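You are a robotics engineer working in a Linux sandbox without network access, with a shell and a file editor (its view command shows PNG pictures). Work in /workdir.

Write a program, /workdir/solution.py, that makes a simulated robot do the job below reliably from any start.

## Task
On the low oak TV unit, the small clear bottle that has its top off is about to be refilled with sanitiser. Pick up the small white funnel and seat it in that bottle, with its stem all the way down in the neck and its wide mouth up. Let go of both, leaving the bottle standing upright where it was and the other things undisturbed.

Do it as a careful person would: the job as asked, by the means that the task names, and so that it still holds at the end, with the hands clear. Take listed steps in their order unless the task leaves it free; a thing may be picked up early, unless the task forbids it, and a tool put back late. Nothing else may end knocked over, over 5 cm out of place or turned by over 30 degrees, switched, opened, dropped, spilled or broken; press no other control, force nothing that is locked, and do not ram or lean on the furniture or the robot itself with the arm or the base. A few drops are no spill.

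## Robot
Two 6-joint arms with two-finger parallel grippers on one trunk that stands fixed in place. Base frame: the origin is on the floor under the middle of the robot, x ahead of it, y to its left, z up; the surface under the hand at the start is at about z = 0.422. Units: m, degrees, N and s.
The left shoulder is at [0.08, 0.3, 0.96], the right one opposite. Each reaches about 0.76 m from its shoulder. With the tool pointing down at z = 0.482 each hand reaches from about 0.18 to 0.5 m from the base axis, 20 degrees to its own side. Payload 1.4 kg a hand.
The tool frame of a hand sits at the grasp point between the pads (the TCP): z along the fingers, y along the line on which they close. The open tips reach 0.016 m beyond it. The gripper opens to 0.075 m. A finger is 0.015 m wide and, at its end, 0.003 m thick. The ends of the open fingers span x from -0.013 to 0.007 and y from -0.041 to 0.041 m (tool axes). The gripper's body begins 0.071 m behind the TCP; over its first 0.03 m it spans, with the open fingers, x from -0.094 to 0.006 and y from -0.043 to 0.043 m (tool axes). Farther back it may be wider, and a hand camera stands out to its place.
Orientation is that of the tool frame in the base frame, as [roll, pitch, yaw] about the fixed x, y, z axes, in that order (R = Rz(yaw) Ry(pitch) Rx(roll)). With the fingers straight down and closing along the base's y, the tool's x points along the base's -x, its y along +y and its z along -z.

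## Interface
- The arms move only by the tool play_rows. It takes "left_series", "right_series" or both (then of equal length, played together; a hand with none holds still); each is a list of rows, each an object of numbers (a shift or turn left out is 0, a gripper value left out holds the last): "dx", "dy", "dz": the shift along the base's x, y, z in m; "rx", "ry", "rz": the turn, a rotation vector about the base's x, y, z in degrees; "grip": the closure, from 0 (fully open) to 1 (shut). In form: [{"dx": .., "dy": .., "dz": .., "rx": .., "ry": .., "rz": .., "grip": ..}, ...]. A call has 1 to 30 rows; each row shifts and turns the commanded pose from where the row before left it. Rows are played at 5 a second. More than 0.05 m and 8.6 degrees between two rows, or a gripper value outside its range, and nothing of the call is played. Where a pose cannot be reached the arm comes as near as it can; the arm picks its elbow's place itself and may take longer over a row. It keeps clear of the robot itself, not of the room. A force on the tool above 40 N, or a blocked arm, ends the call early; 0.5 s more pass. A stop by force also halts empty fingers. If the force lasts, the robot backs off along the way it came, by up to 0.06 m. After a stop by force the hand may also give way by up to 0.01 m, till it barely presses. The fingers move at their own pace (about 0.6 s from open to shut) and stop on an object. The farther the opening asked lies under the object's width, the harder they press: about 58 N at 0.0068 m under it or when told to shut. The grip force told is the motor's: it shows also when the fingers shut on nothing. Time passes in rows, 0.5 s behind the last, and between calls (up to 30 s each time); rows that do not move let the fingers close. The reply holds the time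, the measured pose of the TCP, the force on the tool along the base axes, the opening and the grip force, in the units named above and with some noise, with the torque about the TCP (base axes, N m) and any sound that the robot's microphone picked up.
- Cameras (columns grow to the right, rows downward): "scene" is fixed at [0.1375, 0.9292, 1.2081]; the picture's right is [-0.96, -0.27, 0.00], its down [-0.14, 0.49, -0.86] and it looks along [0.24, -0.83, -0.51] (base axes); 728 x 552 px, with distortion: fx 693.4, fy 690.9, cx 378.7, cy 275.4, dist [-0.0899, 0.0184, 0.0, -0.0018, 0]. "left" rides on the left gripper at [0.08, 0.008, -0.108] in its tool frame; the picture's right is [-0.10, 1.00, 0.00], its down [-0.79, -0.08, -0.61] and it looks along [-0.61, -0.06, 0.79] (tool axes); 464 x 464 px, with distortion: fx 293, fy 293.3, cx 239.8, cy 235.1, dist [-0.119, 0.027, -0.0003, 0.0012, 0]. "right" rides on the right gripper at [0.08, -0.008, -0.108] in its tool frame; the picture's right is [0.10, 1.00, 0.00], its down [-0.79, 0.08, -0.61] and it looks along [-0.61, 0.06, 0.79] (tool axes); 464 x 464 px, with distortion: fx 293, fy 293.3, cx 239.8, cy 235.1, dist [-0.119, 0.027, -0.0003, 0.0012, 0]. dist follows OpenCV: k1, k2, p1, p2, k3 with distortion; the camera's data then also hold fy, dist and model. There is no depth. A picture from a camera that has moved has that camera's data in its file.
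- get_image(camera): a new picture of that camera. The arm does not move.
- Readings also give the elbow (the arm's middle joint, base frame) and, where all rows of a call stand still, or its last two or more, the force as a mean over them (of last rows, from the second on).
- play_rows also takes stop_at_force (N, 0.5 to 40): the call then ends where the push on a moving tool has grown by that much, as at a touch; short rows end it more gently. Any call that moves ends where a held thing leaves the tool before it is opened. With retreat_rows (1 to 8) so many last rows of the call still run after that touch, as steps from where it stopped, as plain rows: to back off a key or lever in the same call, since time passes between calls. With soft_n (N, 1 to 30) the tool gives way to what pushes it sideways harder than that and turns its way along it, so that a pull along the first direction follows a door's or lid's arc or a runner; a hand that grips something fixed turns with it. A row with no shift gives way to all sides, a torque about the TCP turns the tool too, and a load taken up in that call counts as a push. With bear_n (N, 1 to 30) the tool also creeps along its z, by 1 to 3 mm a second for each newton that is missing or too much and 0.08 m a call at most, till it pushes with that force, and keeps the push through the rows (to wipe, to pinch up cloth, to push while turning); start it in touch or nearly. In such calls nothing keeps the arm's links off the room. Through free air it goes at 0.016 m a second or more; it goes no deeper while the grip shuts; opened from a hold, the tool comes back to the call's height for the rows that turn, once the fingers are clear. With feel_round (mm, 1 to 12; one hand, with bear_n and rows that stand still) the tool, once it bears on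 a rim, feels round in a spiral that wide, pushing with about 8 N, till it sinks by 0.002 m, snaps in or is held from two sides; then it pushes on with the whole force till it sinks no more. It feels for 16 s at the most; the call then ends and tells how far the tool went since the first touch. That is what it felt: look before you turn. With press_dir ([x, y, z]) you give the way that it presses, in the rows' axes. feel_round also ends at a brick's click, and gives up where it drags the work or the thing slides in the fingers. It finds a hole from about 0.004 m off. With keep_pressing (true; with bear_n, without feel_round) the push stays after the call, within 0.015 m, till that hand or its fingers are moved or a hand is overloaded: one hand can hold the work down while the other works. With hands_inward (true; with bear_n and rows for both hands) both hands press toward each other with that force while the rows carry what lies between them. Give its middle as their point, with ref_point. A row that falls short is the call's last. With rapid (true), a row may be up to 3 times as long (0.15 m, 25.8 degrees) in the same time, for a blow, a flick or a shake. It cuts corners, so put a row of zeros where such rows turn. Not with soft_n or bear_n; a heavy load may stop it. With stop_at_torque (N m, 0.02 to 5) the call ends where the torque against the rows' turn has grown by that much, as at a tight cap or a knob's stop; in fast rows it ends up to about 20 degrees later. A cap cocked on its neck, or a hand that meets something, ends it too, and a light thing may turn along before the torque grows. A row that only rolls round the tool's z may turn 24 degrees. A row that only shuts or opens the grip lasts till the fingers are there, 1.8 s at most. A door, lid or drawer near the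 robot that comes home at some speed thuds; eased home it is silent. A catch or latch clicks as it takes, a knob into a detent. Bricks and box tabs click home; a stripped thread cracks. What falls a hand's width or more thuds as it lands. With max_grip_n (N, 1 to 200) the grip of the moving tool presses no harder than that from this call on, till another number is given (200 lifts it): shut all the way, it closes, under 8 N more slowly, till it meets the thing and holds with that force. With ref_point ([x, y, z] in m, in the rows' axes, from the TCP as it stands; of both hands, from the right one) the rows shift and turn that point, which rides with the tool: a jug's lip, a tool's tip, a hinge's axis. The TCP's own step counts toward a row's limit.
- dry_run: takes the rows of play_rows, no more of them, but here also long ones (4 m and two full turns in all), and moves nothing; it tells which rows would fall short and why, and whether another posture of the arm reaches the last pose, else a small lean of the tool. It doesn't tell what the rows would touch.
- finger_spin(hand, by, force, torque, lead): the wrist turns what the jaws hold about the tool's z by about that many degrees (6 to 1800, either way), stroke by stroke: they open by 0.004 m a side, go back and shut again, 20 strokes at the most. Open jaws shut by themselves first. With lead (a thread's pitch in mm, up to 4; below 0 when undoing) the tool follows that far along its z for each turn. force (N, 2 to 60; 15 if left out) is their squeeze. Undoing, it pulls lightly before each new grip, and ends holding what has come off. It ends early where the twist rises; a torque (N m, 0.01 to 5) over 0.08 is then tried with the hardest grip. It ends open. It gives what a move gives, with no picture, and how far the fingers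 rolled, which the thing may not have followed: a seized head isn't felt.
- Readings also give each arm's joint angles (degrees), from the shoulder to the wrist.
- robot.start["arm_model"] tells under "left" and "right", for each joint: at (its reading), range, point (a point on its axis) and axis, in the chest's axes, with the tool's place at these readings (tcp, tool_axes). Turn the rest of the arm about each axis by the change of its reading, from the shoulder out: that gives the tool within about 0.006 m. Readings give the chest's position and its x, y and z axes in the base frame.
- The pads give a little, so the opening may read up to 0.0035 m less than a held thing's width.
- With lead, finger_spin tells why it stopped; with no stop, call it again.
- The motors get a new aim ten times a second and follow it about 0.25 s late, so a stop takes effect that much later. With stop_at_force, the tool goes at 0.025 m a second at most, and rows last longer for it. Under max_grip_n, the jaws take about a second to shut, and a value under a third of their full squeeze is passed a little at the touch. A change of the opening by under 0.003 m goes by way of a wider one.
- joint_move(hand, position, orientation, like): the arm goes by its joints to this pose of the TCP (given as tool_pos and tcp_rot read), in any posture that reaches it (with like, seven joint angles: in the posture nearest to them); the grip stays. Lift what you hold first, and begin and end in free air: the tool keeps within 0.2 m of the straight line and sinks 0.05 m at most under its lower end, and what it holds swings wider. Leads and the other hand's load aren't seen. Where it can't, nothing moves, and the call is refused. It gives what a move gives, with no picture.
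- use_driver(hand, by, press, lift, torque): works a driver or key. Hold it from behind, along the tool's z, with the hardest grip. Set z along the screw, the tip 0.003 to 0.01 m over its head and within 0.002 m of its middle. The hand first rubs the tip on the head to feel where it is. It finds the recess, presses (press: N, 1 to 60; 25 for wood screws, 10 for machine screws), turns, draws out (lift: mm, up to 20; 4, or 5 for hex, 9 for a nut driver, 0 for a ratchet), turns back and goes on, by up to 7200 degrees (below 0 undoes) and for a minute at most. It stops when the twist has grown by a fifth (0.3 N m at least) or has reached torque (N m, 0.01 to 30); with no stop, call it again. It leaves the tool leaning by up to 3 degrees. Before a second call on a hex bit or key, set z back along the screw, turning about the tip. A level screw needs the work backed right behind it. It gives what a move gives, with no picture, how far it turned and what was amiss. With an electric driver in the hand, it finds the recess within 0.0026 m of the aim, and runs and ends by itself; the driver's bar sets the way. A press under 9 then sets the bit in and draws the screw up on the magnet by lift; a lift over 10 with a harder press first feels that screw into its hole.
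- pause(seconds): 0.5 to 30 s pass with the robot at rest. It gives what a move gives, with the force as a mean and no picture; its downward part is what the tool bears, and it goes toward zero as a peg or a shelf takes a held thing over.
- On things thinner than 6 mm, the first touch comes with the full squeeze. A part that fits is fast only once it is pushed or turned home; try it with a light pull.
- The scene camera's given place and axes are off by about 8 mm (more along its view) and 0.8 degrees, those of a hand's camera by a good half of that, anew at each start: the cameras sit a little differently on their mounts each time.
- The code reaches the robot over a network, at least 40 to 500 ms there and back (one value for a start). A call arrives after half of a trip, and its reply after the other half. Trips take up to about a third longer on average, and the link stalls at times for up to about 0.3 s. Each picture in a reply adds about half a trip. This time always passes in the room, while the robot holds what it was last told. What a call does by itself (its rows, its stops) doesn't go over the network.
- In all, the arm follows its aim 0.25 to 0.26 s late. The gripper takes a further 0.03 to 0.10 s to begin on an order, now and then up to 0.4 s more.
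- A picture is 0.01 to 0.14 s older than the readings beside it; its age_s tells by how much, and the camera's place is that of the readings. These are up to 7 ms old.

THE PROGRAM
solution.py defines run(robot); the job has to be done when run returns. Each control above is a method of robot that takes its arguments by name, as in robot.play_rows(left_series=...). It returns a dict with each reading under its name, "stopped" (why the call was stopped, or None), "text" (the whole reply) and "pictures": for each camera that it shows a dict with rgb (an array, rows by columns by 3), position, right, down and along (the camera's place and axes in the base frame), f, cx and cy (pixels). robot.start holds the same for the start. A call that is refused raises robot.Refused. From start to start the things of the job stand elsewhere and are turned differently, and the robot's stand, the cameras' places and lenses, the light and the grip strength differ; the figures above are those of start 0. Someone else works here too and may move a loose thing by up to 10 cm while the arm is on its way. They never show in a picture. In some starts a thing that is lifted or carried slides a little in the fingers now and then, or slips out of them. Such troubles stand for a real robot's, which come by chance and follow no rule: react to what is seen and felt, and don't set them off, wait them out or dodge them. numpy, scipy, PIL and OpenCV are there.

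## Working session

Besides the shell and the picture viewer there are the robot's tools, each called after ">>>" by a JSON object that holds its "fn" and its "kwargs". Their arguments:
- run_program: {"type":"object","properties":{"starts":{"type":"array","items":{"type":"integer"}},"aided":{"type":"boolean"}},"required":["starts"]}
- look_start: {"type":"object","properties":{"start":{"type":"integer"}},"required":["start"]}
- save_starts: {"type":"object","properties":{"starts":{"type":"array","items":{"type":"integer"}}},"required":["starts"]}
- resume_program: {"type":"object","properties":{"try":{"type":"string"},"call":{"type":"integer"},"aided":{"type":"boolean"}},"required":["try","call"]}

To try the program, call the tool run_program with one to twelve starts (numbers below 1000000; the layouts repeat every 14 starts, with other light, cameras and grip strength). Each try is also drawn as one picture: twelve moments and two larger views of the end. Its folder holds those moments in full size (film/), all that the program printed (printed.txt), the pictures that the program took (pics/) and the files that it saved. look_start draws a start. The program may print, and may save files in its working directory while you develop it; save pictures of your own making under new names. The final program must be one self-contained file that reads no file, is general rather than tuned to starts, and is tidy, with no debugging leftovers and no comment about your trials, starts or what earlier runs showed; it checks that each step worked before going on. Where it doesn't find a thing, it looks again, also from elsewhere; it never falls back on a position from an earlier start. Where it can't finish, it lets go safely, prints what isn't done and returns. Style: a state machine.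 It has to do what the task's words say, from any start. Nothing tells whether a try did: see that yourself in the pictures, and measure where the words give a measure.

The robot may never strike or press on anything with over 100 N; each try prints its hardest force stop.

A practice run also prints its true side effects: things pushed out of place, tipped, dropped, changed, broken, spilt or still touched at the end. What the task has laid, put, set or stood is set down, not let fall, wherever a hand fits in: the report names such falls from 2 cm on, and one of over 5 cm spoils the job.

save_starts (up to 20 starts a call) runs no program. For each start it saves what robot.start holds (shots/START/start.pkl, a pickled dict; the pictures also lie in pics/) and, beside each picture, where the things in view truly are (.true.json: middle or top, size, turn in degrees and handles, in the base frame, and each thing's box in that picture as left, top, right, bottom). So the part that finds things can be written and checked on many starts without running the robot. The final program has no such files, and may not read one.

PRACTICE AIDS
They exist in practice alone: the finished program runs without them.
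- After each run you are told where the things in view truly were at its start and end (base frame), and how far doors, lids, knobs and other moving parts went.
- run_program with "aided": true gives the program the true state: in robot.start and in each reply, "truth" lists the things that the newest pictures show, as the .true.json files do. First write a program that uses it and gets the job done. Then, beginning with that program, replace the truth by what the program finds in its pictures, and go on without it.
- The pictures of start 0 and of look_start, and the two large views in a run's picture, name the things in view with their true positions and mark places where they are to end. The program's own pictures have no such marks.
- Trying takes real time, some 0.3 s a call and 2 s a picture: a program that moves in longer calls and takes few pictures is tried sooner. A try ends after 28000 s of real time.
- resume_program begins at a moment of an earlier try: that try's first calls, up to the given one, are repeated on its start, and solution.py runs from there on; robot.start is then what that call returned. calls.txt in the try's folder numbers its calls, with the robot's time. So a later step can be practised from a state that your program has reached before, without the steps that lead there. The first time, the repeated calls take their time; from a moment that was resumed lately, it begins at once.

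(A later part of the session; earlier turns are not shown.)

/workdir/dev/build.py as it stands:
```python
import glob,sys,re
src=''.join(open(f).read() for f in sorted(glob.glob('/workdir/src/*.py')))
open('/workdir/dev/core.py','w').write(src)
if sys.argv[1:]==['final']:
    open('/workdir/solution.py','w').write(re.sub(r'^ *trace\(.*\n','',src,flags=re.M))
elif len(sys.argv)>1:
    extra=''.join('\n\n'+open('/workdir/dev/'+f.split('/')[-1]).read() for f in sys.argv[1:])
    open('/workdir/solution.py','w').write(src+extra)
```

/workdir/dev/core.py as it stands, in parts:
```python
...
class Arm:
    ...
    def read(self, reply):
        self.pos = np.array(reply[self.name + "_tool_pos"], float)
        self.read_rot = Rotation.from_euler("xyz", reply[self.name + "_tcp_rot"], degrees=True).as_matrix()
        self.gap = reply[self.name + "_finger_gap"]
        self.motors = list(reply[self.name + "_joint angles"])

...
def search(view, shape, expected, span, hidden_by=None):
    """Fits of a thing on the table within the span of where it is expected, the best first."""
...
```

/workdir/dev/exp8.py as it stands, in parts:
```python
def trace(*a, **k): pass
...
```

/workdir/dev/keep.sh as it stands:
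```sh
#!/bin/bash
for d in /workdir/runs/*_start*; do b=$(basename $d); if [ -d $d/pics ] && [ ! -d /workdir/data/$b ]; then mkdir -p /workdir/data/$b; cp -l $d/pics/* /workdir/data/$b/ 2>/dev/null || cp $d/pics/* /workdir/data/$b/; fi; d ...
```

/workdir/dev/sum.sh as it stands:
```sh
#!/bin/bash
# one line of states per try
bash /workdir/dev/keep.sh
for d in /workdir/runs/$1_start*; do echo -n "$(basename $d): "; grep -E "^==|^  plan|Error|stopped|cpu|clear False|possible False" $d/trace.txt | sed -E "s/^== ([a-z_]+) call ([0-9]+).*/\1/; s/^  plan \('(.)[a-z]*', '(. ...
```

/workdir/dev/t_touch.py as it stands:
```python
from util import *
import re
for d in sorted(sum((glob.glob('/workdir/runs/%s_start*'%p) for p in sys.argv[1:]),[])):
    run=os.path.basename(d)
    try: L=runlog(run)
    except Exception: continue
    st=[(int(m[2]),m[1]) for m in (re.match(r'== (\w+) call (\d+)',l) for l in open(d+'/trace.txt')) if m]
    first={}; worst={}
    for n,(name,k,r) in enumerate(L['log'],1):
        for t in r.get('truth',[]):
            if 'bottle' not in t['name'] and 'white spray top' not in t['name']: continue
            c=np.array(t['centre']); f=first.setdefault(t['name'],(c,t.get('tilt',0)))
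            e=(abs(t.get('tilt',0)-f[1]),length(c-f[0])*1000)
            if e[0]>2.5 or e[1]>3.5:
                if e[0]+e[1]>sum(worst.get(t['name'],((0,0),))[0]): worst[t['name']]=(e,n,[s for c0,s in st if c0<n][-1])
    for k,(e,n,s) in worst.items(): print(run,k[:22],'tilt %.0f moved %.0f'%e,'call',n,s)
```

View /tmp/m.png

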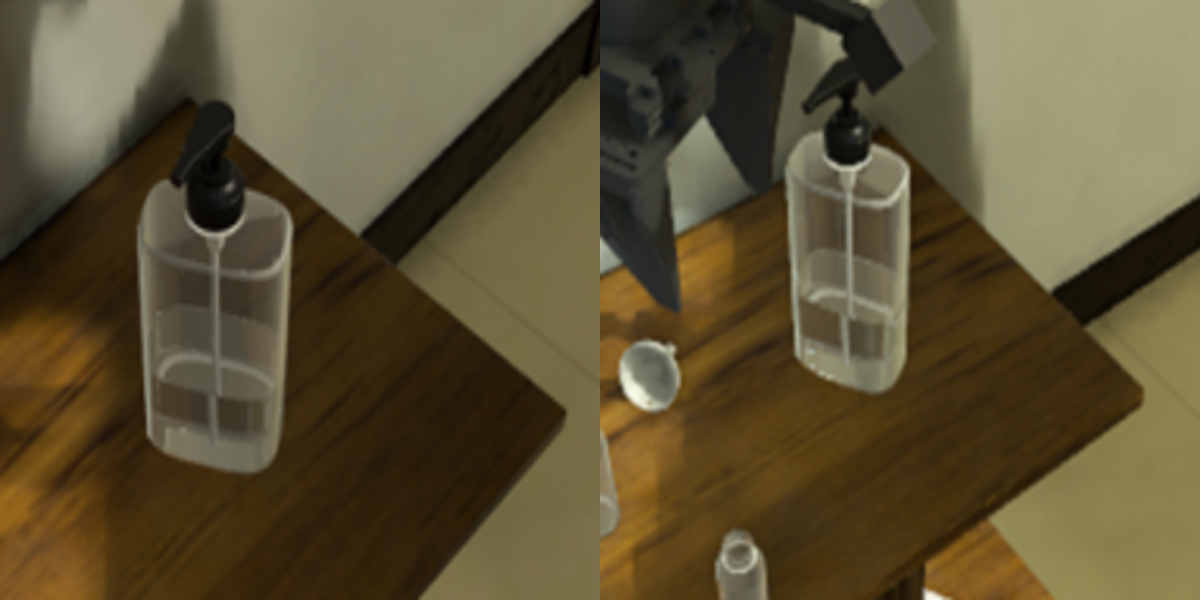

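>>> {"fn": "run_program", "kwargs": {"starts": [2046,2070,2071,2072,2073,2074,2075,2076,2077,2078,2079,2080], "aided": true}}

```text
start 2046: the program ran to its end; ended at 465 s after 180 calls; force stops 0; side effects: none; picture: runs/060_start2046/film.png
truly, at the start (base frame, m): small funnel middle [0.53, 0.112, 0.445], turned 147.0 degrees; small white-topped spray bottle middle [0.621, -0.085, 0.467], turned 98.0 degrees; large black pump head middle [0.409, -0.158, 0.654], slid to -0.0 (shut 0.0, open 0.014); large black pump top middle [0.405, -0.163, 0.531], turned 165.0 degrees; large black-topped pump bottle middle [0.405, -0.163, 0.52], turned 165.0 degrees; small pink pump middle [0.565, -0.005, 0.533], slid to -0.0 (shut 0.0, open 0.006); pink pump top middle [0.561, -0.001, 0.474], turned -41.0 degrees; small pink-topped lotion bottle middle [0.561, -0.001, 0.467], turned -41.0 degrees; pink spray button middle [0.623, 0.057, 0.533], slid to -0.0 (shut 0.0, open 0.005); clear spray cover middle [0.623, 0.057, 0.529], turned -35.0 degrees
truly, at the end (base frame, m): small funnel middle [0.621, -0.085, 0.515], turned -83.0 degrees; small white-topped spray bottle middle [0.621, -0.085, 0.467], turned 98.0 degrees; large black pump head middle [0.409, -0.158, 0.654], slid to -0.0 (shut 0.0, open 0.014); large black pump top middle [0.405, -0.163, 0.531], turned 165.0 degrees; large black-topped pump bottle middle [0.405, -0.163, 0.52], turned 165.0 degrees
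truly, parts that move: large black pump head slides from 0 (shut) to 14 (open) mm: -0 at the start, -0 to -0 on the way, -0 at the end; small pink pump slides from 0 (shut) to 6 (open) mm: -0 at the start, -0 to -0 on the way, -0 at the end; pink spray button slides from 0 (shut) to 5 (open) mm: -0 at the start, -0 to -0 on the way, -0 at the end; white spray button slides from 0 (shut) to 5 (open) mm: -0 at the start, -0 to -0 on the way, -0 at the end
Done: the funnel is seated in the bottle.

start 2070: the program ran to its end; ended at 148 s after 70 calls; force stops 0; side effects: none; picture: runs/060_start2070/film.png
truly, at the start (base frame, m): small funnel middle [0.412, 0.025, 0.445], turned 106.0 degrees; small white-topped spray bottle middle [0.33, -0.032, 0.467], turned -47.0 degrees; large black pump head middle [0.373, -0.193, 0.654], slid to -0.0 (shut 0.0, open 0.014); large black pump top middle [0.37, -0.199, 0.531], turned 165.0 degrees; large black-topped pump bottle middle [0.37, -0.199, 0.52], turned 165.0 degrees; pink spray button middle [0.587, 0.022, 0.533], slid to -0.0 (shut 0.0, open 0.005); clear spray cover middle [0.587, 0.022, 0.529], turned -35.0 degrees; small pink pump middle [0.529, -0.04, 0.533], slid to -0.0 (shut 0.0, open 0.006); pink spray top middle [0.587, 0.022, 0.475], turned -35.0 degrees; pink pump top middle [0.525, -0.037, 0.474], turned -41.0 degrees; small pink-topped spray bottle middle [0.587, 0.022, 0.467], turned -35.0 degrees; small pink-topped lotion bottle middle [0.525, -0.037, 0.467], turned -41.0 degrees
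truly, at the end (base frame, m): small funnel middle [0.33, -0.032, 0.515], turned 157.0 degrees; small white-topped spray bottle middle [0.33, -0.032, 0.467], turned -47.0 degrees; large black pump head middle [0.373, -0.193, 0.654], slid to -0.0 (shut 0.0, open 0.014); large black pump top middle [0.37, -0.199, 0.531], turned 165.0 degrees; large black-topped pump bottle middle [0.37, -0.199, 0.52], turned 165.0 degrees; small pink pump middle [0.529, -0.04, 0.533], slid to -0.0 (shut 0.0, open 0.006)
truly, parts that move: large black pump head slides from 0 (shut) to 14 (open) mm: -0 at the start, -0 to -0 on the way, -0 at the end; pink spray button slides from 0 (shut) to 5 (open) mm: -0 at the start, -0 to -0 on the way, -0 at the end; small pink pump slides from 0 (shut) to 6 (open) mm: -0 at the start, -0 to -0 on the way, -0 at the end; white spray button slides from 0 (shut) to 5 (open) mm: -0 at the start, -0 to -0 on the way, -0 at the end
Done: the funnel is seated in the bottle.

start 2071: the program ran to its end; ended at 159 s after 62 calls; force stops 0; side effects: none; picture: runs/060_start2071/film.png
truly, at the start (base frame, m): small funnel middle [0.504, 0.022, 0.445], turned 142.0 degrees; small white-topped spray bottle middle [0.639, -0.097, 0.467], turned -24.0 degrees; large black pump head middle [0.444, -0.193, 0.654], slid to -0.0 (shut 0.0, open 0.014); large black pump top middle [0.441, -0.199, 0.531], turned 165.0 degrees; large black-topped pump bottle middle [0.441, -0.199, 0.52], turned 165.0 degrees; small pink pump middle [0.6, -0.04, 0.533], slid to -0.0 (shut 0.0, open 0.006); pink pump top middle [0.596, -0.037, 0.474], turned -41.0 degrees; pink spray button middle [0.658, 0.022, 0.533], slid to -0.0 (shut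 0.0, open 0.005); clear spray cover middle [0.658, 0.022, 0.529], turned -35.0 degrees; pink spray top middle [0.658, 0.022, 0.475], turned -35.0 degrees; small pink-topped lotion bottle middle [0.596, -0.037, 0.467], turned -41.0 degrees
truly, at the end (base frame, m): small funnel middle [0.639, -0.097, 0.515], turned 125.0 degrees; small white-topped spray bottle middle [0.639, -0.097, 0.467], turned -24.0 degrees; large black pump head middle [0.444, -0.193, 0.654], slid to -0.0 (shut 0.0, open 0.014); large black pump top middle [0.441, -0.199, 0.531], turned 165.0 degrees; large black-topped pump bottle middle [0.441, -0.199, 0.52], turned 165.0 degrees
truly, parts that move: large black pump head slides from 0 (shut) to 14 (open) mm: -0 at the start, -0 to -0 on the way, -0 at the end; small pink pump slides from 0 (shut) to 6 (open) mm: -0 at the start, -0 to -0 on the way, -0 at the end; pink spray button slides from 0 (shut) to 5 (open) mm: -0 at the start, -0 to -0 on the way, -0 at the end; white spray button slides from 0 (shut) to 5 (open) mm: -0 at the start, -0 to -0 on the way, -0 at the end
Done: the funnel is seated in the bottle.

start 2072: the program ran to its end; ended at 126 s after 62 calls; force stops 0; side effects: none; picture: runs/060_start2072/film.png
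truly, at the start (base frame, m): small funnel middle [0.536, 0.137, 0.445], turned -7.0 degrees; small white-topped spray bottle middle [0.486, -0.017, 0.467], turned -60.0 degrees; large black pump head middle [0.409, -0.158, 0.654], slid to -0.0 (shut 0.0, open 0.014); large black pump top middle [0.405, -0.163, 0.531], turned 165.0 degrees; large black-topped pump bottle middle [0.405, -0.163, 0.52], turned 165.0 degrees; small pink pump middle [0.565, -0.005, 0.533], slid to -0.0 (shut 0.0, open 0.006); pink pump top middle [0.561, -0.001, 0.474], turned -41.0 degrees; pink spray button middle [0.623, 0.057, 0.533], slid to -0.0 (shut 0.0, open 0.005); clear spray cover middle [0.623, 0.057, 0.529], turned -35.0 degrees; pink spray top middle [0.623, 0.057, 0.475], turned -35.0 degrees; small pink-topped lotion bottle middle [0.561, -0.001, 0.467], turned -41.0 degrees; small pink-topped spray bottle middle [0.623, 0.057, 0.467], turned -35.0 degrees
truly, at the end (base frame, m): small funnel middle [0.486, -0.017, 0.515], turned 4.0 degrees; small white-topped spray bottle middle [0.487, -0.017, 0.467], turned -60.0 degrees; large black pump head middle [0.409, -0.158, 0.654], slid to -0.0 (shut 0.0, open 0.014); large black pump top middle [0.405, -0.163, 0.531], turned 165.0 degrees; large black-topped pump bottle middle [0.405, -0.163, 0.52], turned 165.0 degrees
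truly, parts that move: large black pump head slides from 0 (shut) to 14 (open) mm: -0 at the start, -0 to -0 on the way, -0 at the end; small pink pump slides from 0 (shut) to 6 (open) mm: -0 at the start, -0 to -0 on the way, -0 at the end; pink spray button slides from 0 (shut) to 5 (open) mm: -0 at the start, -0 to -0 on the way, -0 at the end; white spray button slides from 0 (shut) to 5 (open) mm: -0 at the start, -0 to -0 on the way, -0 at the end
Done: the funnel is seated in the bottle.

start 2073: the program ran to its end; ended at 130 s after 58 calls; force stops 0; side effects: none; picture: runs/060_start2073/film.png
truly, at the start (base frame, m): small funnel middle [0.474, 0.052, 0.445], turned 33.0 degrees; small white-topped spray bottle middle [0.354, -0.067, 0.467], turned 18.0 degrees; large black pump head middle [0.409, -0.158, 0.654], slid to -0.0 (shut 0.0, open 0.014); large black pump top middle [0.405, -0.163, 0.531], turned 165.0 degrees; large black-topped pump bottle middle [0.405, -0.163, 0.52], turned 165.0 degrees; small pink pump middle [0.565, -0.005, 0.533], slid to -0.0 (shut 0.0, open 0.006); pink spray button middle [0.623, 0.057, 0.533], slid to -0.0 (shut 0.0, open 0.005); clear spray cover middle [0.623, 0.057, 0.529], turned -35.0 degrees; pink pump top middle [0.561, -0.001, 0.474], turned -41.0 degrees; pink spray top middle [0.623, 0.057, 0.475], turned -35.0 degrees; small pink-topped lotion bottle middle [0.561, -0.001, 0.467], turned -41.0 degrees; small pink-topped spray bottle middle [0.623, 0.057, 0.467], turned -35.0 degrees
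truly, at the end (base frame, m): small funnel middle [0.354, -0.067, 0.515], turned 4.0 degrees; small white-topped spray bottle middle [0.354, -0.067, 0.467], turned 18.0 degrees; large black pump head middle [0.409, -0.158, 0.654], slid to -0.0 (shut 0.0, open 0.014); large black pump top middle [0.405, -0.163, 0.531], turned 165.0 degrees; large black-topped pump bottle middle [0.405, -0.163, 0.52], turned 165.0 degrees
truly, parts that move: large black pump head slides from 0 (shut) to 14 (open) mm: -0 at the start, -0 to -0 on the way, -0 at the end; small pink pump slides from 0 (shut) to 6 (open) mm: -0 at the start, -0 to -0 on the way, -0 at the end; pink spray button slides from 0 (shut) to 5 (open) mm: -0 at the start, -0 to -0 on the way, -0 at the end; white spray button slides from 0 (shut) to 5 (open) mm: -0 at the start, -0 to -0 on the way, -0 at the end
Done: the funnel is seated in the bottle.

start 2074: the program ran to its end; ended at 256 s after 105 calls; force stops 0; side effects: none; picture: runs/060_start2074/film.png
truly, at the start (base frame, m): small funnel middle [0.53, 0.112, 0.445], turned 147.0 degrees; small white-topped spray bottle middle [0.621, -0.085, 0.467], turned 98.0 degrees; large black pump head middle [0.409, -0.158, 0.654], slid to -0.0 (shut 0.0, open 0.014); large black pump top middle [0.405, -0.163, 0.531], turned 165.0 degrees; large black-topped pump bottle middle [0.405, -0.163, 0.52], turned 165.0 degrees; small pink pump middle [0.565, -0.005, 0.533], slid to -0.0 (shut 0.0, open 0.006); pink pump top middle [0.561, -0.001, 0.474], turned -41.0 degrees; pink spray button middle [0.623, 0.057, 0.533], slid to -0.0 (shut 0.0, open 0.005); clear spray cover middle [0.623, 0.057, 0.529], turned -35.0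 degrees; pink spray top middle [0.623, 0.057, 0.475], turned -35.0 degrees; small pink-topped lotion bottle middle [0.561, -0.001, 0.467], turned -41.0 degrees
truly, at the end (base frame, m): small funnel middle [0.621, -0.085, 0.515], turned -173.0 degrees; small white-topped spray bottle middle [0.621, -0.085, 0.467], turned 98.0 degrees; large black pump head middle [0.409, -0.158, 0.654], slid to -0.0 (shut 0.0, open 0.014); large black pump top middle [0.405, -0.163, 0.531], turned 165.0 degrees; large black-topped pump bottle middle [0.405, -0.163, 0.52], turned 165.0 degrees
truly, parts that move: large black pump head slides from 0 (shut) to 14 (open) mm: -0 at the start, -0 to -0 on the way, -0 at the end; small pink pump slides from 0 (shut) to 6 (open) mm: -0 at the start, -0 to -0 on the way, -0 at the end; pink spray button slides from 0 (shut) to 5 (open) mm: -0 at the start, -0 to -0 on the way, -0 at the end; white spray button slides from 0 (shut) to 5 (open) mm: -0 at the start, -0 to -0 on the way, -0 at the end
Done: the funnel is seated in the bottle.

start 2075: the program ran to its end; ended at 134 s after 65 calls; force stops 0; side effects: none; picture: runs/060_start2075/film.png
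truly, at the start (base frame, m): small funnel middle [0.511, -0.025, 0.445], turned -47.0 degrees; small white-topped spray bottle middle [0.435, 0.063, 0.467], turned -90.0 degrees; large black pump head middle [0.409, -0.158, 0.654], slid to -0.0 (shut 0.0, open 0.014); large black pump top middle [0.405, -0.163, 0.531], turned 165.0 degrees; large black-topped pump bottle middle [0.405, -0.163, 0.52], turned 165.0 degrees; small pink pump middle [0.565, -0.005, 0.533], slid to -0.0 (shut 0.0, open 0.006); pink pump top middle [0.561, -0.001, 0.474], turned -41.0 degrees; pink spray button middle [0.623, 0.057, 0.533], slid to -0.0 (shut 0.0, open 0.005); clear spray cover middle [0.623, 0.057, 0.529], turned -35.0 degrees; pink spray top middle [0.623, 0.057, 0.475], turned -35.0 degrees; small pink-topped lotion bottle middle [0.561, -0.001, 0.467], turned -41.0 degrees; small pink-topped spray bottle middle [0.623, 0.057, 0.467], turned -35.0 degrees
truly, at the end (base frame, m): small funnel middle [0.435, 0.063, 0.515], turned -18.0 degrees; small white-topped spray bottle middle [0.435, 0.063, 0.467], turned -90.0 degrees; large black pump head middle [0.409, -0.158, 0.654], slid to -0.0 (shut 0.0, open 0.014); large black pump top middle [0.405, -0.163, 0.531], turned 165.0 degrees; large black-topped pump bottle middle [0.405, -0.163, 0.52], turned 165.0 degrees
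truly, parts that move: large black pump head slides from 0 (shut) to 14 (open) mm: -0 at the start, -0 to -0 on the way, -0 at the end; small pink pump slides from 0 (shut) to 6 (open) mm: -0 at the start, -0 to -0 on the way, -0 at the end; pink spray button slides from 0 (shut) to 5 (open) mm: -0 at the start, -0 to -0 on the way, -0 at the end; white spray button slides from 0 (shut) to 5 (open) mm: -0 at the start, -0 to -0 on the way, -0 at the end
Done: the funnel is seated in the bottle.

start 2076: the program ran to its end; ended at 130 s after 60 calls; force stops 0; side effects: none; picture: runs/060_start2076/film.png
truly, at the start (base frame, m): small funnel middle [0.589, 0.19, 0.445], turned -132.0 degrees; small white-topped spray bottle middle [0.453, -0.035, 0.467], turned -133.0 degrees; large black pump head middle [0.409, -0.158, 0.654], slid to -0.0 (shut 0.0, open 0.014); large black pump top middle [0.405, -0.163, 0.531], turned 165.0 degrees; large black-topped pump bottle middle [0.405, -0.163, 0.52], turned 165.0 degrees; small pink pump middle [0.565, -0.005, 0.533], slid to -0.0 (shut 0.0, open 0.006); pink pump top middle [0.561, -0.001, 0.474], turned -41.0 degrees; small pink-topped lotion bottle middle [0.561, -0.001, 0.467], turned -41.0 degrees; pink spray button middle [0.623, 0.057, 0.533], slid to -0.0 (shut 0.0, open 0.005); clear spray cover middle [0.623, 0.057, 0.529], turned -35.0 degrees; pink spray top middle [0.623, 0.057, 0.475], turned -35.0 degrees; small pink-topped spray bottle middle [0.623, 0.057, 0.467], turned -35.0 degrees
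truly, at the end (base frame, m): small funnel middle [0.452, -0.035, 0.515], turned -179.0 degrees; small white-topped spray bottle middle [0.453, -0.035, 0.467], turned -133.0 degrees; large black pump head middle [0.409, -0.158, 0.654], slid to -0.0 (shut 0.0, open 0.014); large black pump top middle [0.405, -0.163, 0.531], turned 165.0 degrees; large black-topped pump bottle middle [0.405, -0.163, 0.52], turned 165.0 degrees
truly, parts that move: large black pump head slides from 0 (shut) to 14 (open) mm: -0 at the start, -0 to -0 on the way, -0 at the end; small pink pump slides from 0 (shut) to 6 (open) mm: -0 at the start, -0 to -0 on the way, -0 at the end; pink spray button slides from 0 (shut) to 5 (open) mm: -0 at the start, -0 to -0 on the way, -0 at the end; white spray button slides from 0 (shut) to 5 (open) mm: -0 at the start, -0 to -0 on the way, -0 at the end
Done: the funnel is seated in the bottle.

start 2077: the program ran to its end; ended at 161 s after 87 calls; force stops 0; side effects: none; picture: runs/060_start2077/film.png
truly, at the start (base frame, m): small funnel middle [0.444, 0.035, 0.445], turned 91.0 degrees; small white-topped spray bottle middle [0.541, -0.094, 0.467], turned 49.0 degrees; large black pump head middle [0.373, -0.193, 0.654], slid to -0.0 (shut 0.0, open 0.014); large black pump top middle [0.37, -0.199, 0.531], turned 165.0 degrees; large black-topped pump bottle middle [0.37, -0.199, 0.52], turned 165.0 degrees; small pink pump middle [0.529, -0.04, 0.533], slid to -0.0 (shut 0.0, open 0.006); pink pump top middle [0.525, -0.037, 0.474], turned -41.0 degrees; pink spray button middle [0.587, 0.022, 0.533], slid to -0.0 (shut 0.0, open 0.005); clear spray cover middle [0.587, 0.022, 0.529], turned -35.0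 degrees; pink spray top middle [0.587, 0.022, 0.475], turned -35.0 degrees; small pink-topped lotion bottle middle [0.525, -0.037, 0.467], turned -41.0 degrees; small pink-topped spray bottle middle [0.587, 0.022, 0.467], turned -35.0 degrees; white spray button middle [0.69, 0.056, 0.432], slid to -0.0 (shut 0.0, open 0.005); clear spray cover middle [0.693, 0.054, 0.432], turned -135.0 degrees
truly, at the end (base frame, m): small funnel middle [0.543, -0.095, 0.515], turned 159.0 degrees; small white-topped spray bottle middle [0.542, -0.095, 0.467], turned 50.0 degrees; large black pump head middle [0.373, -0.193, 0.654], slid to -0.0 (shut 0.0, open 0.014); large black pump top middle [0.37, -0.199, 0.531], turned 165.0 degrees; large black-topped pump bottle middle [0.37, -0.199, 0.52], turned 165.0 degrees; small pink pump middle [0.529, -0.04, 0.533], slid to -0.0 (shut 0.0, open 0.006)
truly, parts that move: large black pump head slides from 0 (shut) to 14 (open) mm: -0 at the start, -0 to -0 on the way, -0 at the end; small pink pump slides from 0 (shut) to 6 (open) mm: -0 at the start, -0 to -0 on the way, -0 at the end; pink spray button slides from 0 (shut) to 5 (open) mm: -0 at the start, -0 to -0 on the way, -0 at the end; white spray button slides from 0 (shut) to 5 (open) mm: -0 at the start, -0 to -0 on the way, -0 at the end
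Done: the funnel is seated in the bottle.

start 2078: the program ran to its end; ended at 133 s after 66 calls; force stops 0; side effects: none; picture: runs/060_start2078/film.png
truly, at the start (base frame, m): small funnel middle [0.473, 0.064, 0.445], turned 59.0 degrees; small white-topped spray bottle middle [0.414, -0.107, 0.467], turned -81.0 degrees; large black pump head middle [0.373, -0.193, 0.654], slid to -0.0 (shut 0.0, open 0.014); large black pump top middle [0.37, -0.199, 0.531], turned 165.0 degrees; large black-topped pump bottle middle [0.37, -0.199, 0.52], turned 165.0 degrees; pink spray button middle [0.587, 0.022, 0.533], slid to -0.0 (shut 0.0, open 0.005); clear spray cover middle [0.587, 0.022, 0.529], turned -35.0 degrees; small pink pump middle [0.529, -0.04, 0.533], slid to -0.0 (shut 0.0, open 0.006); pink spray top middle [0.587, 0.022, 0.475], turned -35.0 degrees; pink pump top middle [0.525, -0.037, 0.474], turned -41.0 degrees; small pink-topped spray bottle middle [0.587, 0.022, 0.467], turned -35.0 degrees; small pink-topped lotion bottle middle [0.525, -0.037, 0.467], turned -41.0 degrees; white spray button middle [0.69, 0.057, 0.432], slid to -0.0 (shut 0.0, open 0.005); clear spray cover middle [0.693, 0.054, 0.432], turned -135.0 degrees; white spray top middle [0.73, 0.015, 0.436], turned -135.0 degrees
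truly, at the end (base frame, m): small funnel middle [0.414, -0.107, 0.515], turned 23.0 degrees; small white-topped spray bottle middle [0.414, -0.107, 0.467], turned -81.0 degrees; large black pump head middle [0.373, -0.193, 0.654], slid to -0.0 (shut 0.0, open 0.014); large black pump top middle [0.37, -0.199, 0.531], turned 165.0 degrees; large black-topped pump bottle middle [0.37, -0.199, 0.52], turned 165.0 degrees; small pink pump middle [0.529, -0.04, 0.533], slid to -0.0 (shut 0.0, open 0.006)
truly, parts that move: large black pump head slides from 0 (shut) to 14 (open) mm: -0 at the start, -0 to -0 on the way, -0 at the end; pink spray button slides from 0 (shut) to 5 (open) mm: -0 at the start, -0 to -0 on the way, -0 at the end; small pink pump slides from 0 (shut) to 6 (open) mm: -0 at the start, -0 to -0 on the way, -0 at the end; white spray button slides from 0 (shut) to 5 (open) mm: -0 at the start, -0 to -0 on the way, -0 at the end
Done: the funnel is seated in the bottle.

start 2079: the program ran to its end; ended at 163 s after 71 calls; force stops 0; side effects: none; picture: runs/060_start2079/film.png
truly, at the start (base frame, m): small funnel middle [0.602, 0.188, 0.445], turned -130.0 degrees; small white-topped spray bottle middle [0.499, 0.015, 0.467], turned -10.0 degrees; large black pump head middle [0.409, -0.158, 0.654], slid to -0.0 (shut 0.0, open 0.014); large black pump top middle [0.405, -0.163, 0.531], turned 165.0 degrees; large black-topped pump bottle middle [0.405, -0.163, 0.52], turned 165.0 degrees; small pink pump middle [0.565, -0.005, 0.533], slid to -0.0 (shut 0.0, open 0.006); pink pump top middle [0.561, -0.001, 0.474], turned -41.0 degrees; pink spray button middle [0.623, 0.057, 0.533], slid to -0.0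 (shut 0.0, open 0.005); small pink-topped lotion bottle middle [0.561, -0.001, 0.467], turned -41.0 degrees; clear spray cover middle [0.623, 0.057, 0.529], turned -35.0 degrees; pink spray top middle [0.623, 0.057, 0.475], turned -35.0 degrees; small pink-topped spray bottle middle [0.623, 0.057, 0.467], turned -35.0 degrees
truly, at the end (base frame, m): small funnel middle [0.498, 0.015, 0.515], turned -137.0 degrees; small white-topped spray bottle middle [0.498, 0.015, 0.467], turned -10.0 degrees; large black pump head middle [0.409, -0.158, 0.654], slid to -0.0 (shut 0.0, open 0.014); large black pump top middle [0.405, -0.163, 0.531], turned 165.0 degrees; large black-topped pump bottle middle [0.405, -0.163, 0.52], turned 165.0 degrees
truly, parts that move: large black pump head slides from 0 (shut) to 14 (open) mm: -0 at the start, -0 to -0 on the way, -0 at the end; small pink pump slides from 0 (shut) to 6 (open) mm: -0 at the start, -0 to -0 on the way, -0 at the end; pink spray button slides from 0 (shut) to 5 (open) mm: -0 at the start, -0 to -0 on the way, -0 at the end; white spray button slides from 0 (shut) to 5 (open) mm: -0 at the start, -0 to -0 on the way, -0 at the end
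Done: the funnel is seated in the bottle.

start 2080: the program ran to its end; ended at 149 s after 74 calls; force stops 0; side effects: none; picture: runs/060_start2080/film.png
truly, at the start (base frame, m): small funnel middle [0.423, -0.023, 0.445], turned -144.0 degrees; small white-topped spray bottle middle [0.557, -0.091, 0.467], turned -59.0 degrees; large black pump head middle [0.373, -0.193, 0.654], slid to -0.0 (shut 0.0, open 0.014); large black pump top middle [0.37, -0.199, 0.531], turned 165.0 degrees; large black-topped pump bottle middle [0.37, -0.199, 0.52], turned 165.0 degrees; small pink pump middle [0.529, -0.04, 0.533], slid to -0.0 (shut 0.0, open 0.006); pink spray button middle [0.587, 0.022, 0.533], slid to -0.0 (shut 0.0, open 0.005); clear spray cover middle [0.587, 0.022, 0.529], turned -35.0 degrees; pink pump top middle [0.525, -0.037, 0.474], turned -41.0 degrees; pink spray top middle [0.587, 0.022, 0.475], turned -35.0 degrees; small pink-topped lotion bottle middle [0.525, -0.037, 0.467], turned -41.0 degrees; small pink-topped spray bottle middle [0.587, 0.022, 0.467], turned -35.0 degrees; white spray button middle [0.69, 0.057, 0.432], slid to -0.0 (shut 0.0, open 0.005); clear spray cover middle [0.693, 0.054, 0.432], turned -135.0 degrees
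truly, at the end (base frame, m): small funnel middle [0.556, -0.091, 0.515], turned -80.0 degrees; small white-topped spray bottle middle [0.556, -0.091, 0.467], turned -59.0 degrees; large black pump head middle [0.373, -0.193, 0.654], slid to -0.0 (shut 0.0, open 0.014); large black pump top middle [0.37, -0.199, 0.531], turned 165.0 degrees; large black-topped pump bottle middle [0.37, -0.199, 0.52], turned 165.0 degrees; small pink pump middle [0.529, -0.04, 0.533], slid to -0.0 (shut 0.0, open 0.006)
truly, parts that move: large black pump head slides from 0 (shut) to 14 (open) mm: -0 at the start, -0 to -0 on the way, -0 at the end; small pink pump slides from 0 (shut) to 6 (open) mm: -0 at the start, -0 to -0 on the way, -0 at the end; pink spray button slides from 0 (shut) to 5 (open) mm: -0 at the start, -0 to -0 on the way, -0 at the end; white spray button slides from 0 (shut) to 5 (open) mm: -0 at the start, -0 to -0 on the way, -0 at the end
Done: the funnel is seated in the bottle.
```

```bash
cd /workdir; bash dev/sum.sh 060; cd dev; python3 t_touch.py 060
```

```text
060_start2046: survey choose (lA38>469) approach reach (lA38>469) recover survey choose (lB-12>469) approach reach (lB-12>469) grip carry set_down survey choose (lB18>469) approach reach (lB8>469) grip carry set_down survey choose (rA42>538) approach reach (rA42>538) grip carry align enter insert check finish cpu 201 t=459
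060_start2070: survey choose (lA34>538) approach reach (lA26>538) grip carry align enter insert check finish cpu 62 t=143
060_start2071: survey choose (rA48>538) approach reach (rA42>538) grip carry align enter insert check finish cpu 59 t=152
060_start2072: survey choose (lA30>538) approach reach (lA30>538) grip carry align enter insert check finish cpu 47 t=120
060_start2073: survey choose (lA42>538) approach reach (lA42>538) grip carry align enter insert check finish cpu 60 t=117
060_start2074: survey choose (lA42>469) approach reach (lA42>469) grip carry set_down survey choose (rA54>538) approach reach (rA42>538) grip carry align enter insert check finish cpu 113 t=250
060_start2075: survey choose (lB18>538) approach reach (lB18>538) grip carry align enter insert check finish cpu 57 t=130
060_start2076: survey choose (lA42>538) approach reach (lA42>538) grip carry align enter insert check finish cpu 46 t=124
060_start2077: survey choose (rA42>538) approach reach (rA38>538) grip carry align enter withdraw enter insert check finish cpu 61 t=155
060_start2078: survey choose (lB28>538) approach reach (lB18>538) grip carry align enter insert check finish cpu 55 t=127
060_start2079: survey choose (lB28>538) approach reach (lA46>538) grip carry align enter insert check finish cpu 60 t=156
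060_start2080: survey choose (rA38>538) approach reach (rA38>538) grip carry align enter insert check finish cpu 62 t=144
060_start2075 small white-topped spr tilt 4 moved 4 call 54 enter
060_start2079 small white-topped spr tilt 4 moved 4 call 59 enter
```

```bash
cd /workdir; cp -r src dev/old/src_ctx13a; python3 - <<'E'
import glob,re,os
from collections import defaultdict
D=defaultdict(list)
for d in sorted(glob.glob('runs/0*_start*')):
    f=d+'/trace.txt'
    if not os.path.exists(f): continue
    s=open(f).read()
    if not s.startswith('== survey call 0') : continue
    pre=s.split('== grip')[0]
    m=re.findall(r'TF\[(\d+), (-?\d+), (\d+)\] t(\d+)',pre)
    if not m: continue
    mv=[x for x in m if int(x[3])>40]
    D[int(d.split('start')[1])].append(d[5:8]+':'+(','.join(mv[-1][:2]) if mv else '-'))
for k,v in sorted(D.items()):
    if len(v)>1: print(k,v)
print('moved:',[k for k,v in sorted(D.items()) if any(not x.endswith('-') for x in v)], len(D))
E
```

```text
6 ['008:-', '009:-', '011:-', '014:521,29', '015:-']
10 ['008:-', '009:-']
11 ['009:-', '010:-']
13 ['008:480,-51', '009:-']
16 ['010:600,139', '011:-', '014:-', '015:-', '020:522,51']
22 ['015:-', '020:357,-79']
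24 ['021:536,-22', '022:493,-15']
25 ['015:-', '024:-']
27 ['011:-', '014:-', '015:-', '020:-', '024:-']
32 ['021:-', '023:-']
35 ['021:-', '023:559,96']
37 ['021:634,186', '022:-', '045:632,230']
39 ['011:-', '014:-', '015:362,-39', '020:-']
86 ['036:625,123', '041:627,173', '043:630,164']
101 ['030:-', '031:434,-7']
108 ['034:632,97', '035:632,97']
114 ['039:609,172', '040:620,194', '042:625,204']
131 ['048:-', '049:520,48']
134 ['048:430,-115', '050:430,29']
2023 ['052:536,116', '054:373,-24', '055:364,-18', '056:373,-24']
2046 ['059:491,32', '060:534,39']
moved: [2, 6, 8, 13, 16, 17, 20, 22, 24, 26, 28, 31, 35, 37, 39, 57, 58, 65, 72, 73, 75, 80, 83, 85, 86, 88, 101, 107, 108, 114, 131, 134, 1411, 2002, 2007, 2010, 2012, 2015, 2016, 2020, 2023, 2033, 2034, 2035, 2046, 2053, 2057, 2062] 153
```

```bash
cd /workdir; python3 - <<'E'
import glob,re,os
n=0;legs=0
for d in sorted(glob.glob('runs/0[2-6]*_start*')):
    f=d+'/trace.txt'
    if not os.path.exists(f): continue
    L=open(f).read().split('\n'); n+=1
    st=[(i,l) for i,l in enumerate(L) if l.startswith('== ')]
    legs+=sum(l.startswith('== carry') for i,l in st)
    for (i,l),(j,m) in zip(st,st[1:]):
        a=l.split()[1]; b=m.split()[1]; g=re.search(r'gap ([-\d.]+)',m)
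        if a in('carry','align','enter','insert','set_down','withdraw') and 'held None' not in m and g and float(g[1])<1:
            tf=[x for x in re.findall(r'TF\[[^]]*\] t\d+','\n'.join(L[j:j+40]))][:1]
            print(d[5:],a,'->',b,re.search(r'\[[^]]*\]',m)[0],re.search(r'gap [-\d.]+',l)[0],tf,open(d+'/printed.txt').read().strip().split('\n')[-1][:30])
print(n,legs)
E
cat dev/t_slips.py | head -20
```

```text
020_start16 carry -> rethink [508.1 59.6 514.3] gap 4.4 ['TF[491, 101, 445] t180'] Done: the funnel is seated in 
037_start1411 carry -> recover [456.0 52.6 561.0] gap 0.3 ['TF[535, -7, 435] t66'] Done: the funnel is seated in 
037_start1411 carry -> rethink [512.6 -12.7 544.5] gap 4.5 ['TF[531, -74, 445] t180'] Done: the funnel is seated in 
150 221
import glob,re,collections,sys
rows=[]
for f in sorted(glob.glob('/workdir/runs/0[1-9]*_start*/trace.txt')):
    run=f.split('/')[3]
    if int(run[:3])<15: continue
    T=open(f).read().split('\n'); plan=None
    for i,l in enumerate(T):
        m=re.match(r"  plan \('(.)\w+', '(.)', '\[(.*?)\]', '\[(.*?)\]', (-?\d+)",l)
        if m: plan=m
        if l.startswith('  shut gap') and plan:
            gap=float(l.split()[-1])*1000; kind=plan.group(2); sl=int(plan.group(5))
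            if kind=='A':
                p=[float(x) for x in plan.group(3).split()]; kind+="'" if p[2]>6 else ''
            seq=[];slip=False
            for x in T[i+1:]:
                if 'left the tool' in x: slip=True; seq.append('SLIP')
                if x.startswith('=='):
                    w=x.split(); g=re.search(r'gap ([\d.]+)',x).group(1)
                    if w[1] in('survey','check','finish'): seq.append(w[1]); break
                    seq.append(w[1][:4]+g)
```

```bash
cd /workdir; python3 dev/build.py final; cd dev; python3 lint.py; cd ..; grep -n "trace\|_tb\|truth\|open(" solution.py; cp solution.py dev/old/final_v6.py; cp -r src dev/old/src_v6; diff dev/old/final_v5.py solution.py | head -90
```

```text
lines 1664 False False False
unused ['_', '__init__']
undefined set()
321a322,323
> PINK = 0.033  # a bottle whose top is pinker than this has its cap on
> GLARE = 230  # a cap's red above this is overexposed, and its pink is lost
356,357c358,359
< def cap_pinkness(view, bottle):
<     """How pink it is where a cap on this bottle would be; None if that place is hidden."""
---
> def has_cap(view, bottle, hidden_by=None):
>     """Whether the bottle's top shows as pink, or too bright for a clear neck; None if it is hidden."""
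359c361,364
<     if view.shows(cap).mean() < 0.6:
---
>     seen = view.shows(cap)
>     if hidden_by is not None:
>         seen &= ~FUNNEL.covers(hidden_by, view.pos, cap, margin=0.002)
>     if seen.mean() < 0.5:
361c366,367
<     return float(np.median(view.at(view.pink, cap[view.shows(cap)])))
---
>     pink, red = (np.median(view.at(channel, cap[seen])) for channel in (view.pink, view.rgb[..., 0]))
>     return bool(pink > PINK or red > GLARE)
723c729
< Sighting = namedtuple("Sighting", "kind score pose first_pos pink")
---
> Sighting = namedtuple("Sighting", "kind score pose first_pos capped")
727d732
< PINK = 0.033  # a bottle whose top is pinker than this has its cap on
733c738
<     return [Sighting(kind, score, pose, pose.pos, cap_pinkness(view, pose))
---
>     return [Sighting(kind, score, pose, pose.pos, has_cap(view, pose))
794c799
<             elif not self.bottle and np.median([s.pink for s in group if s.pink is not None] or [1]) < PINK:
---
>             elif not self.bottle and np.mean([s.capped for s in group if s.capped is not None] or [1]) < 0.5:
1186a1192
>     """The open bottle near where it is expected, or None. One whose top is hidden counts only if it is right there."""
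1189,1190c1195,1198
<         if bottle and (cap_pinkness(view, bottle) or 0) < PINK:
<             return bottle
---
>         if bottle:
>             capped = has_cap(view, bottle, hidden_by)
>             if capped is False or (capped is None and length((bottle.pos - expected.pos) * LEVEL) < 0.025):
>                 return bottle
1578,1579c1586,1587
<             stands = length((self.neck() - self.mouth) * LEVEL) < 0.004 or degrees_between(self.room.bottle.axis, UP) < 2
<             if stands and self.depth() > last - doubt:
---
>             pushed, leaning = length((self.neck() - self.mouth) * LEVEL), degrees_between(self.room.bottle.axis, UP)
>             if (pushed < 0.004 or leaning < 2) and self.depth() > last - doubt:
```

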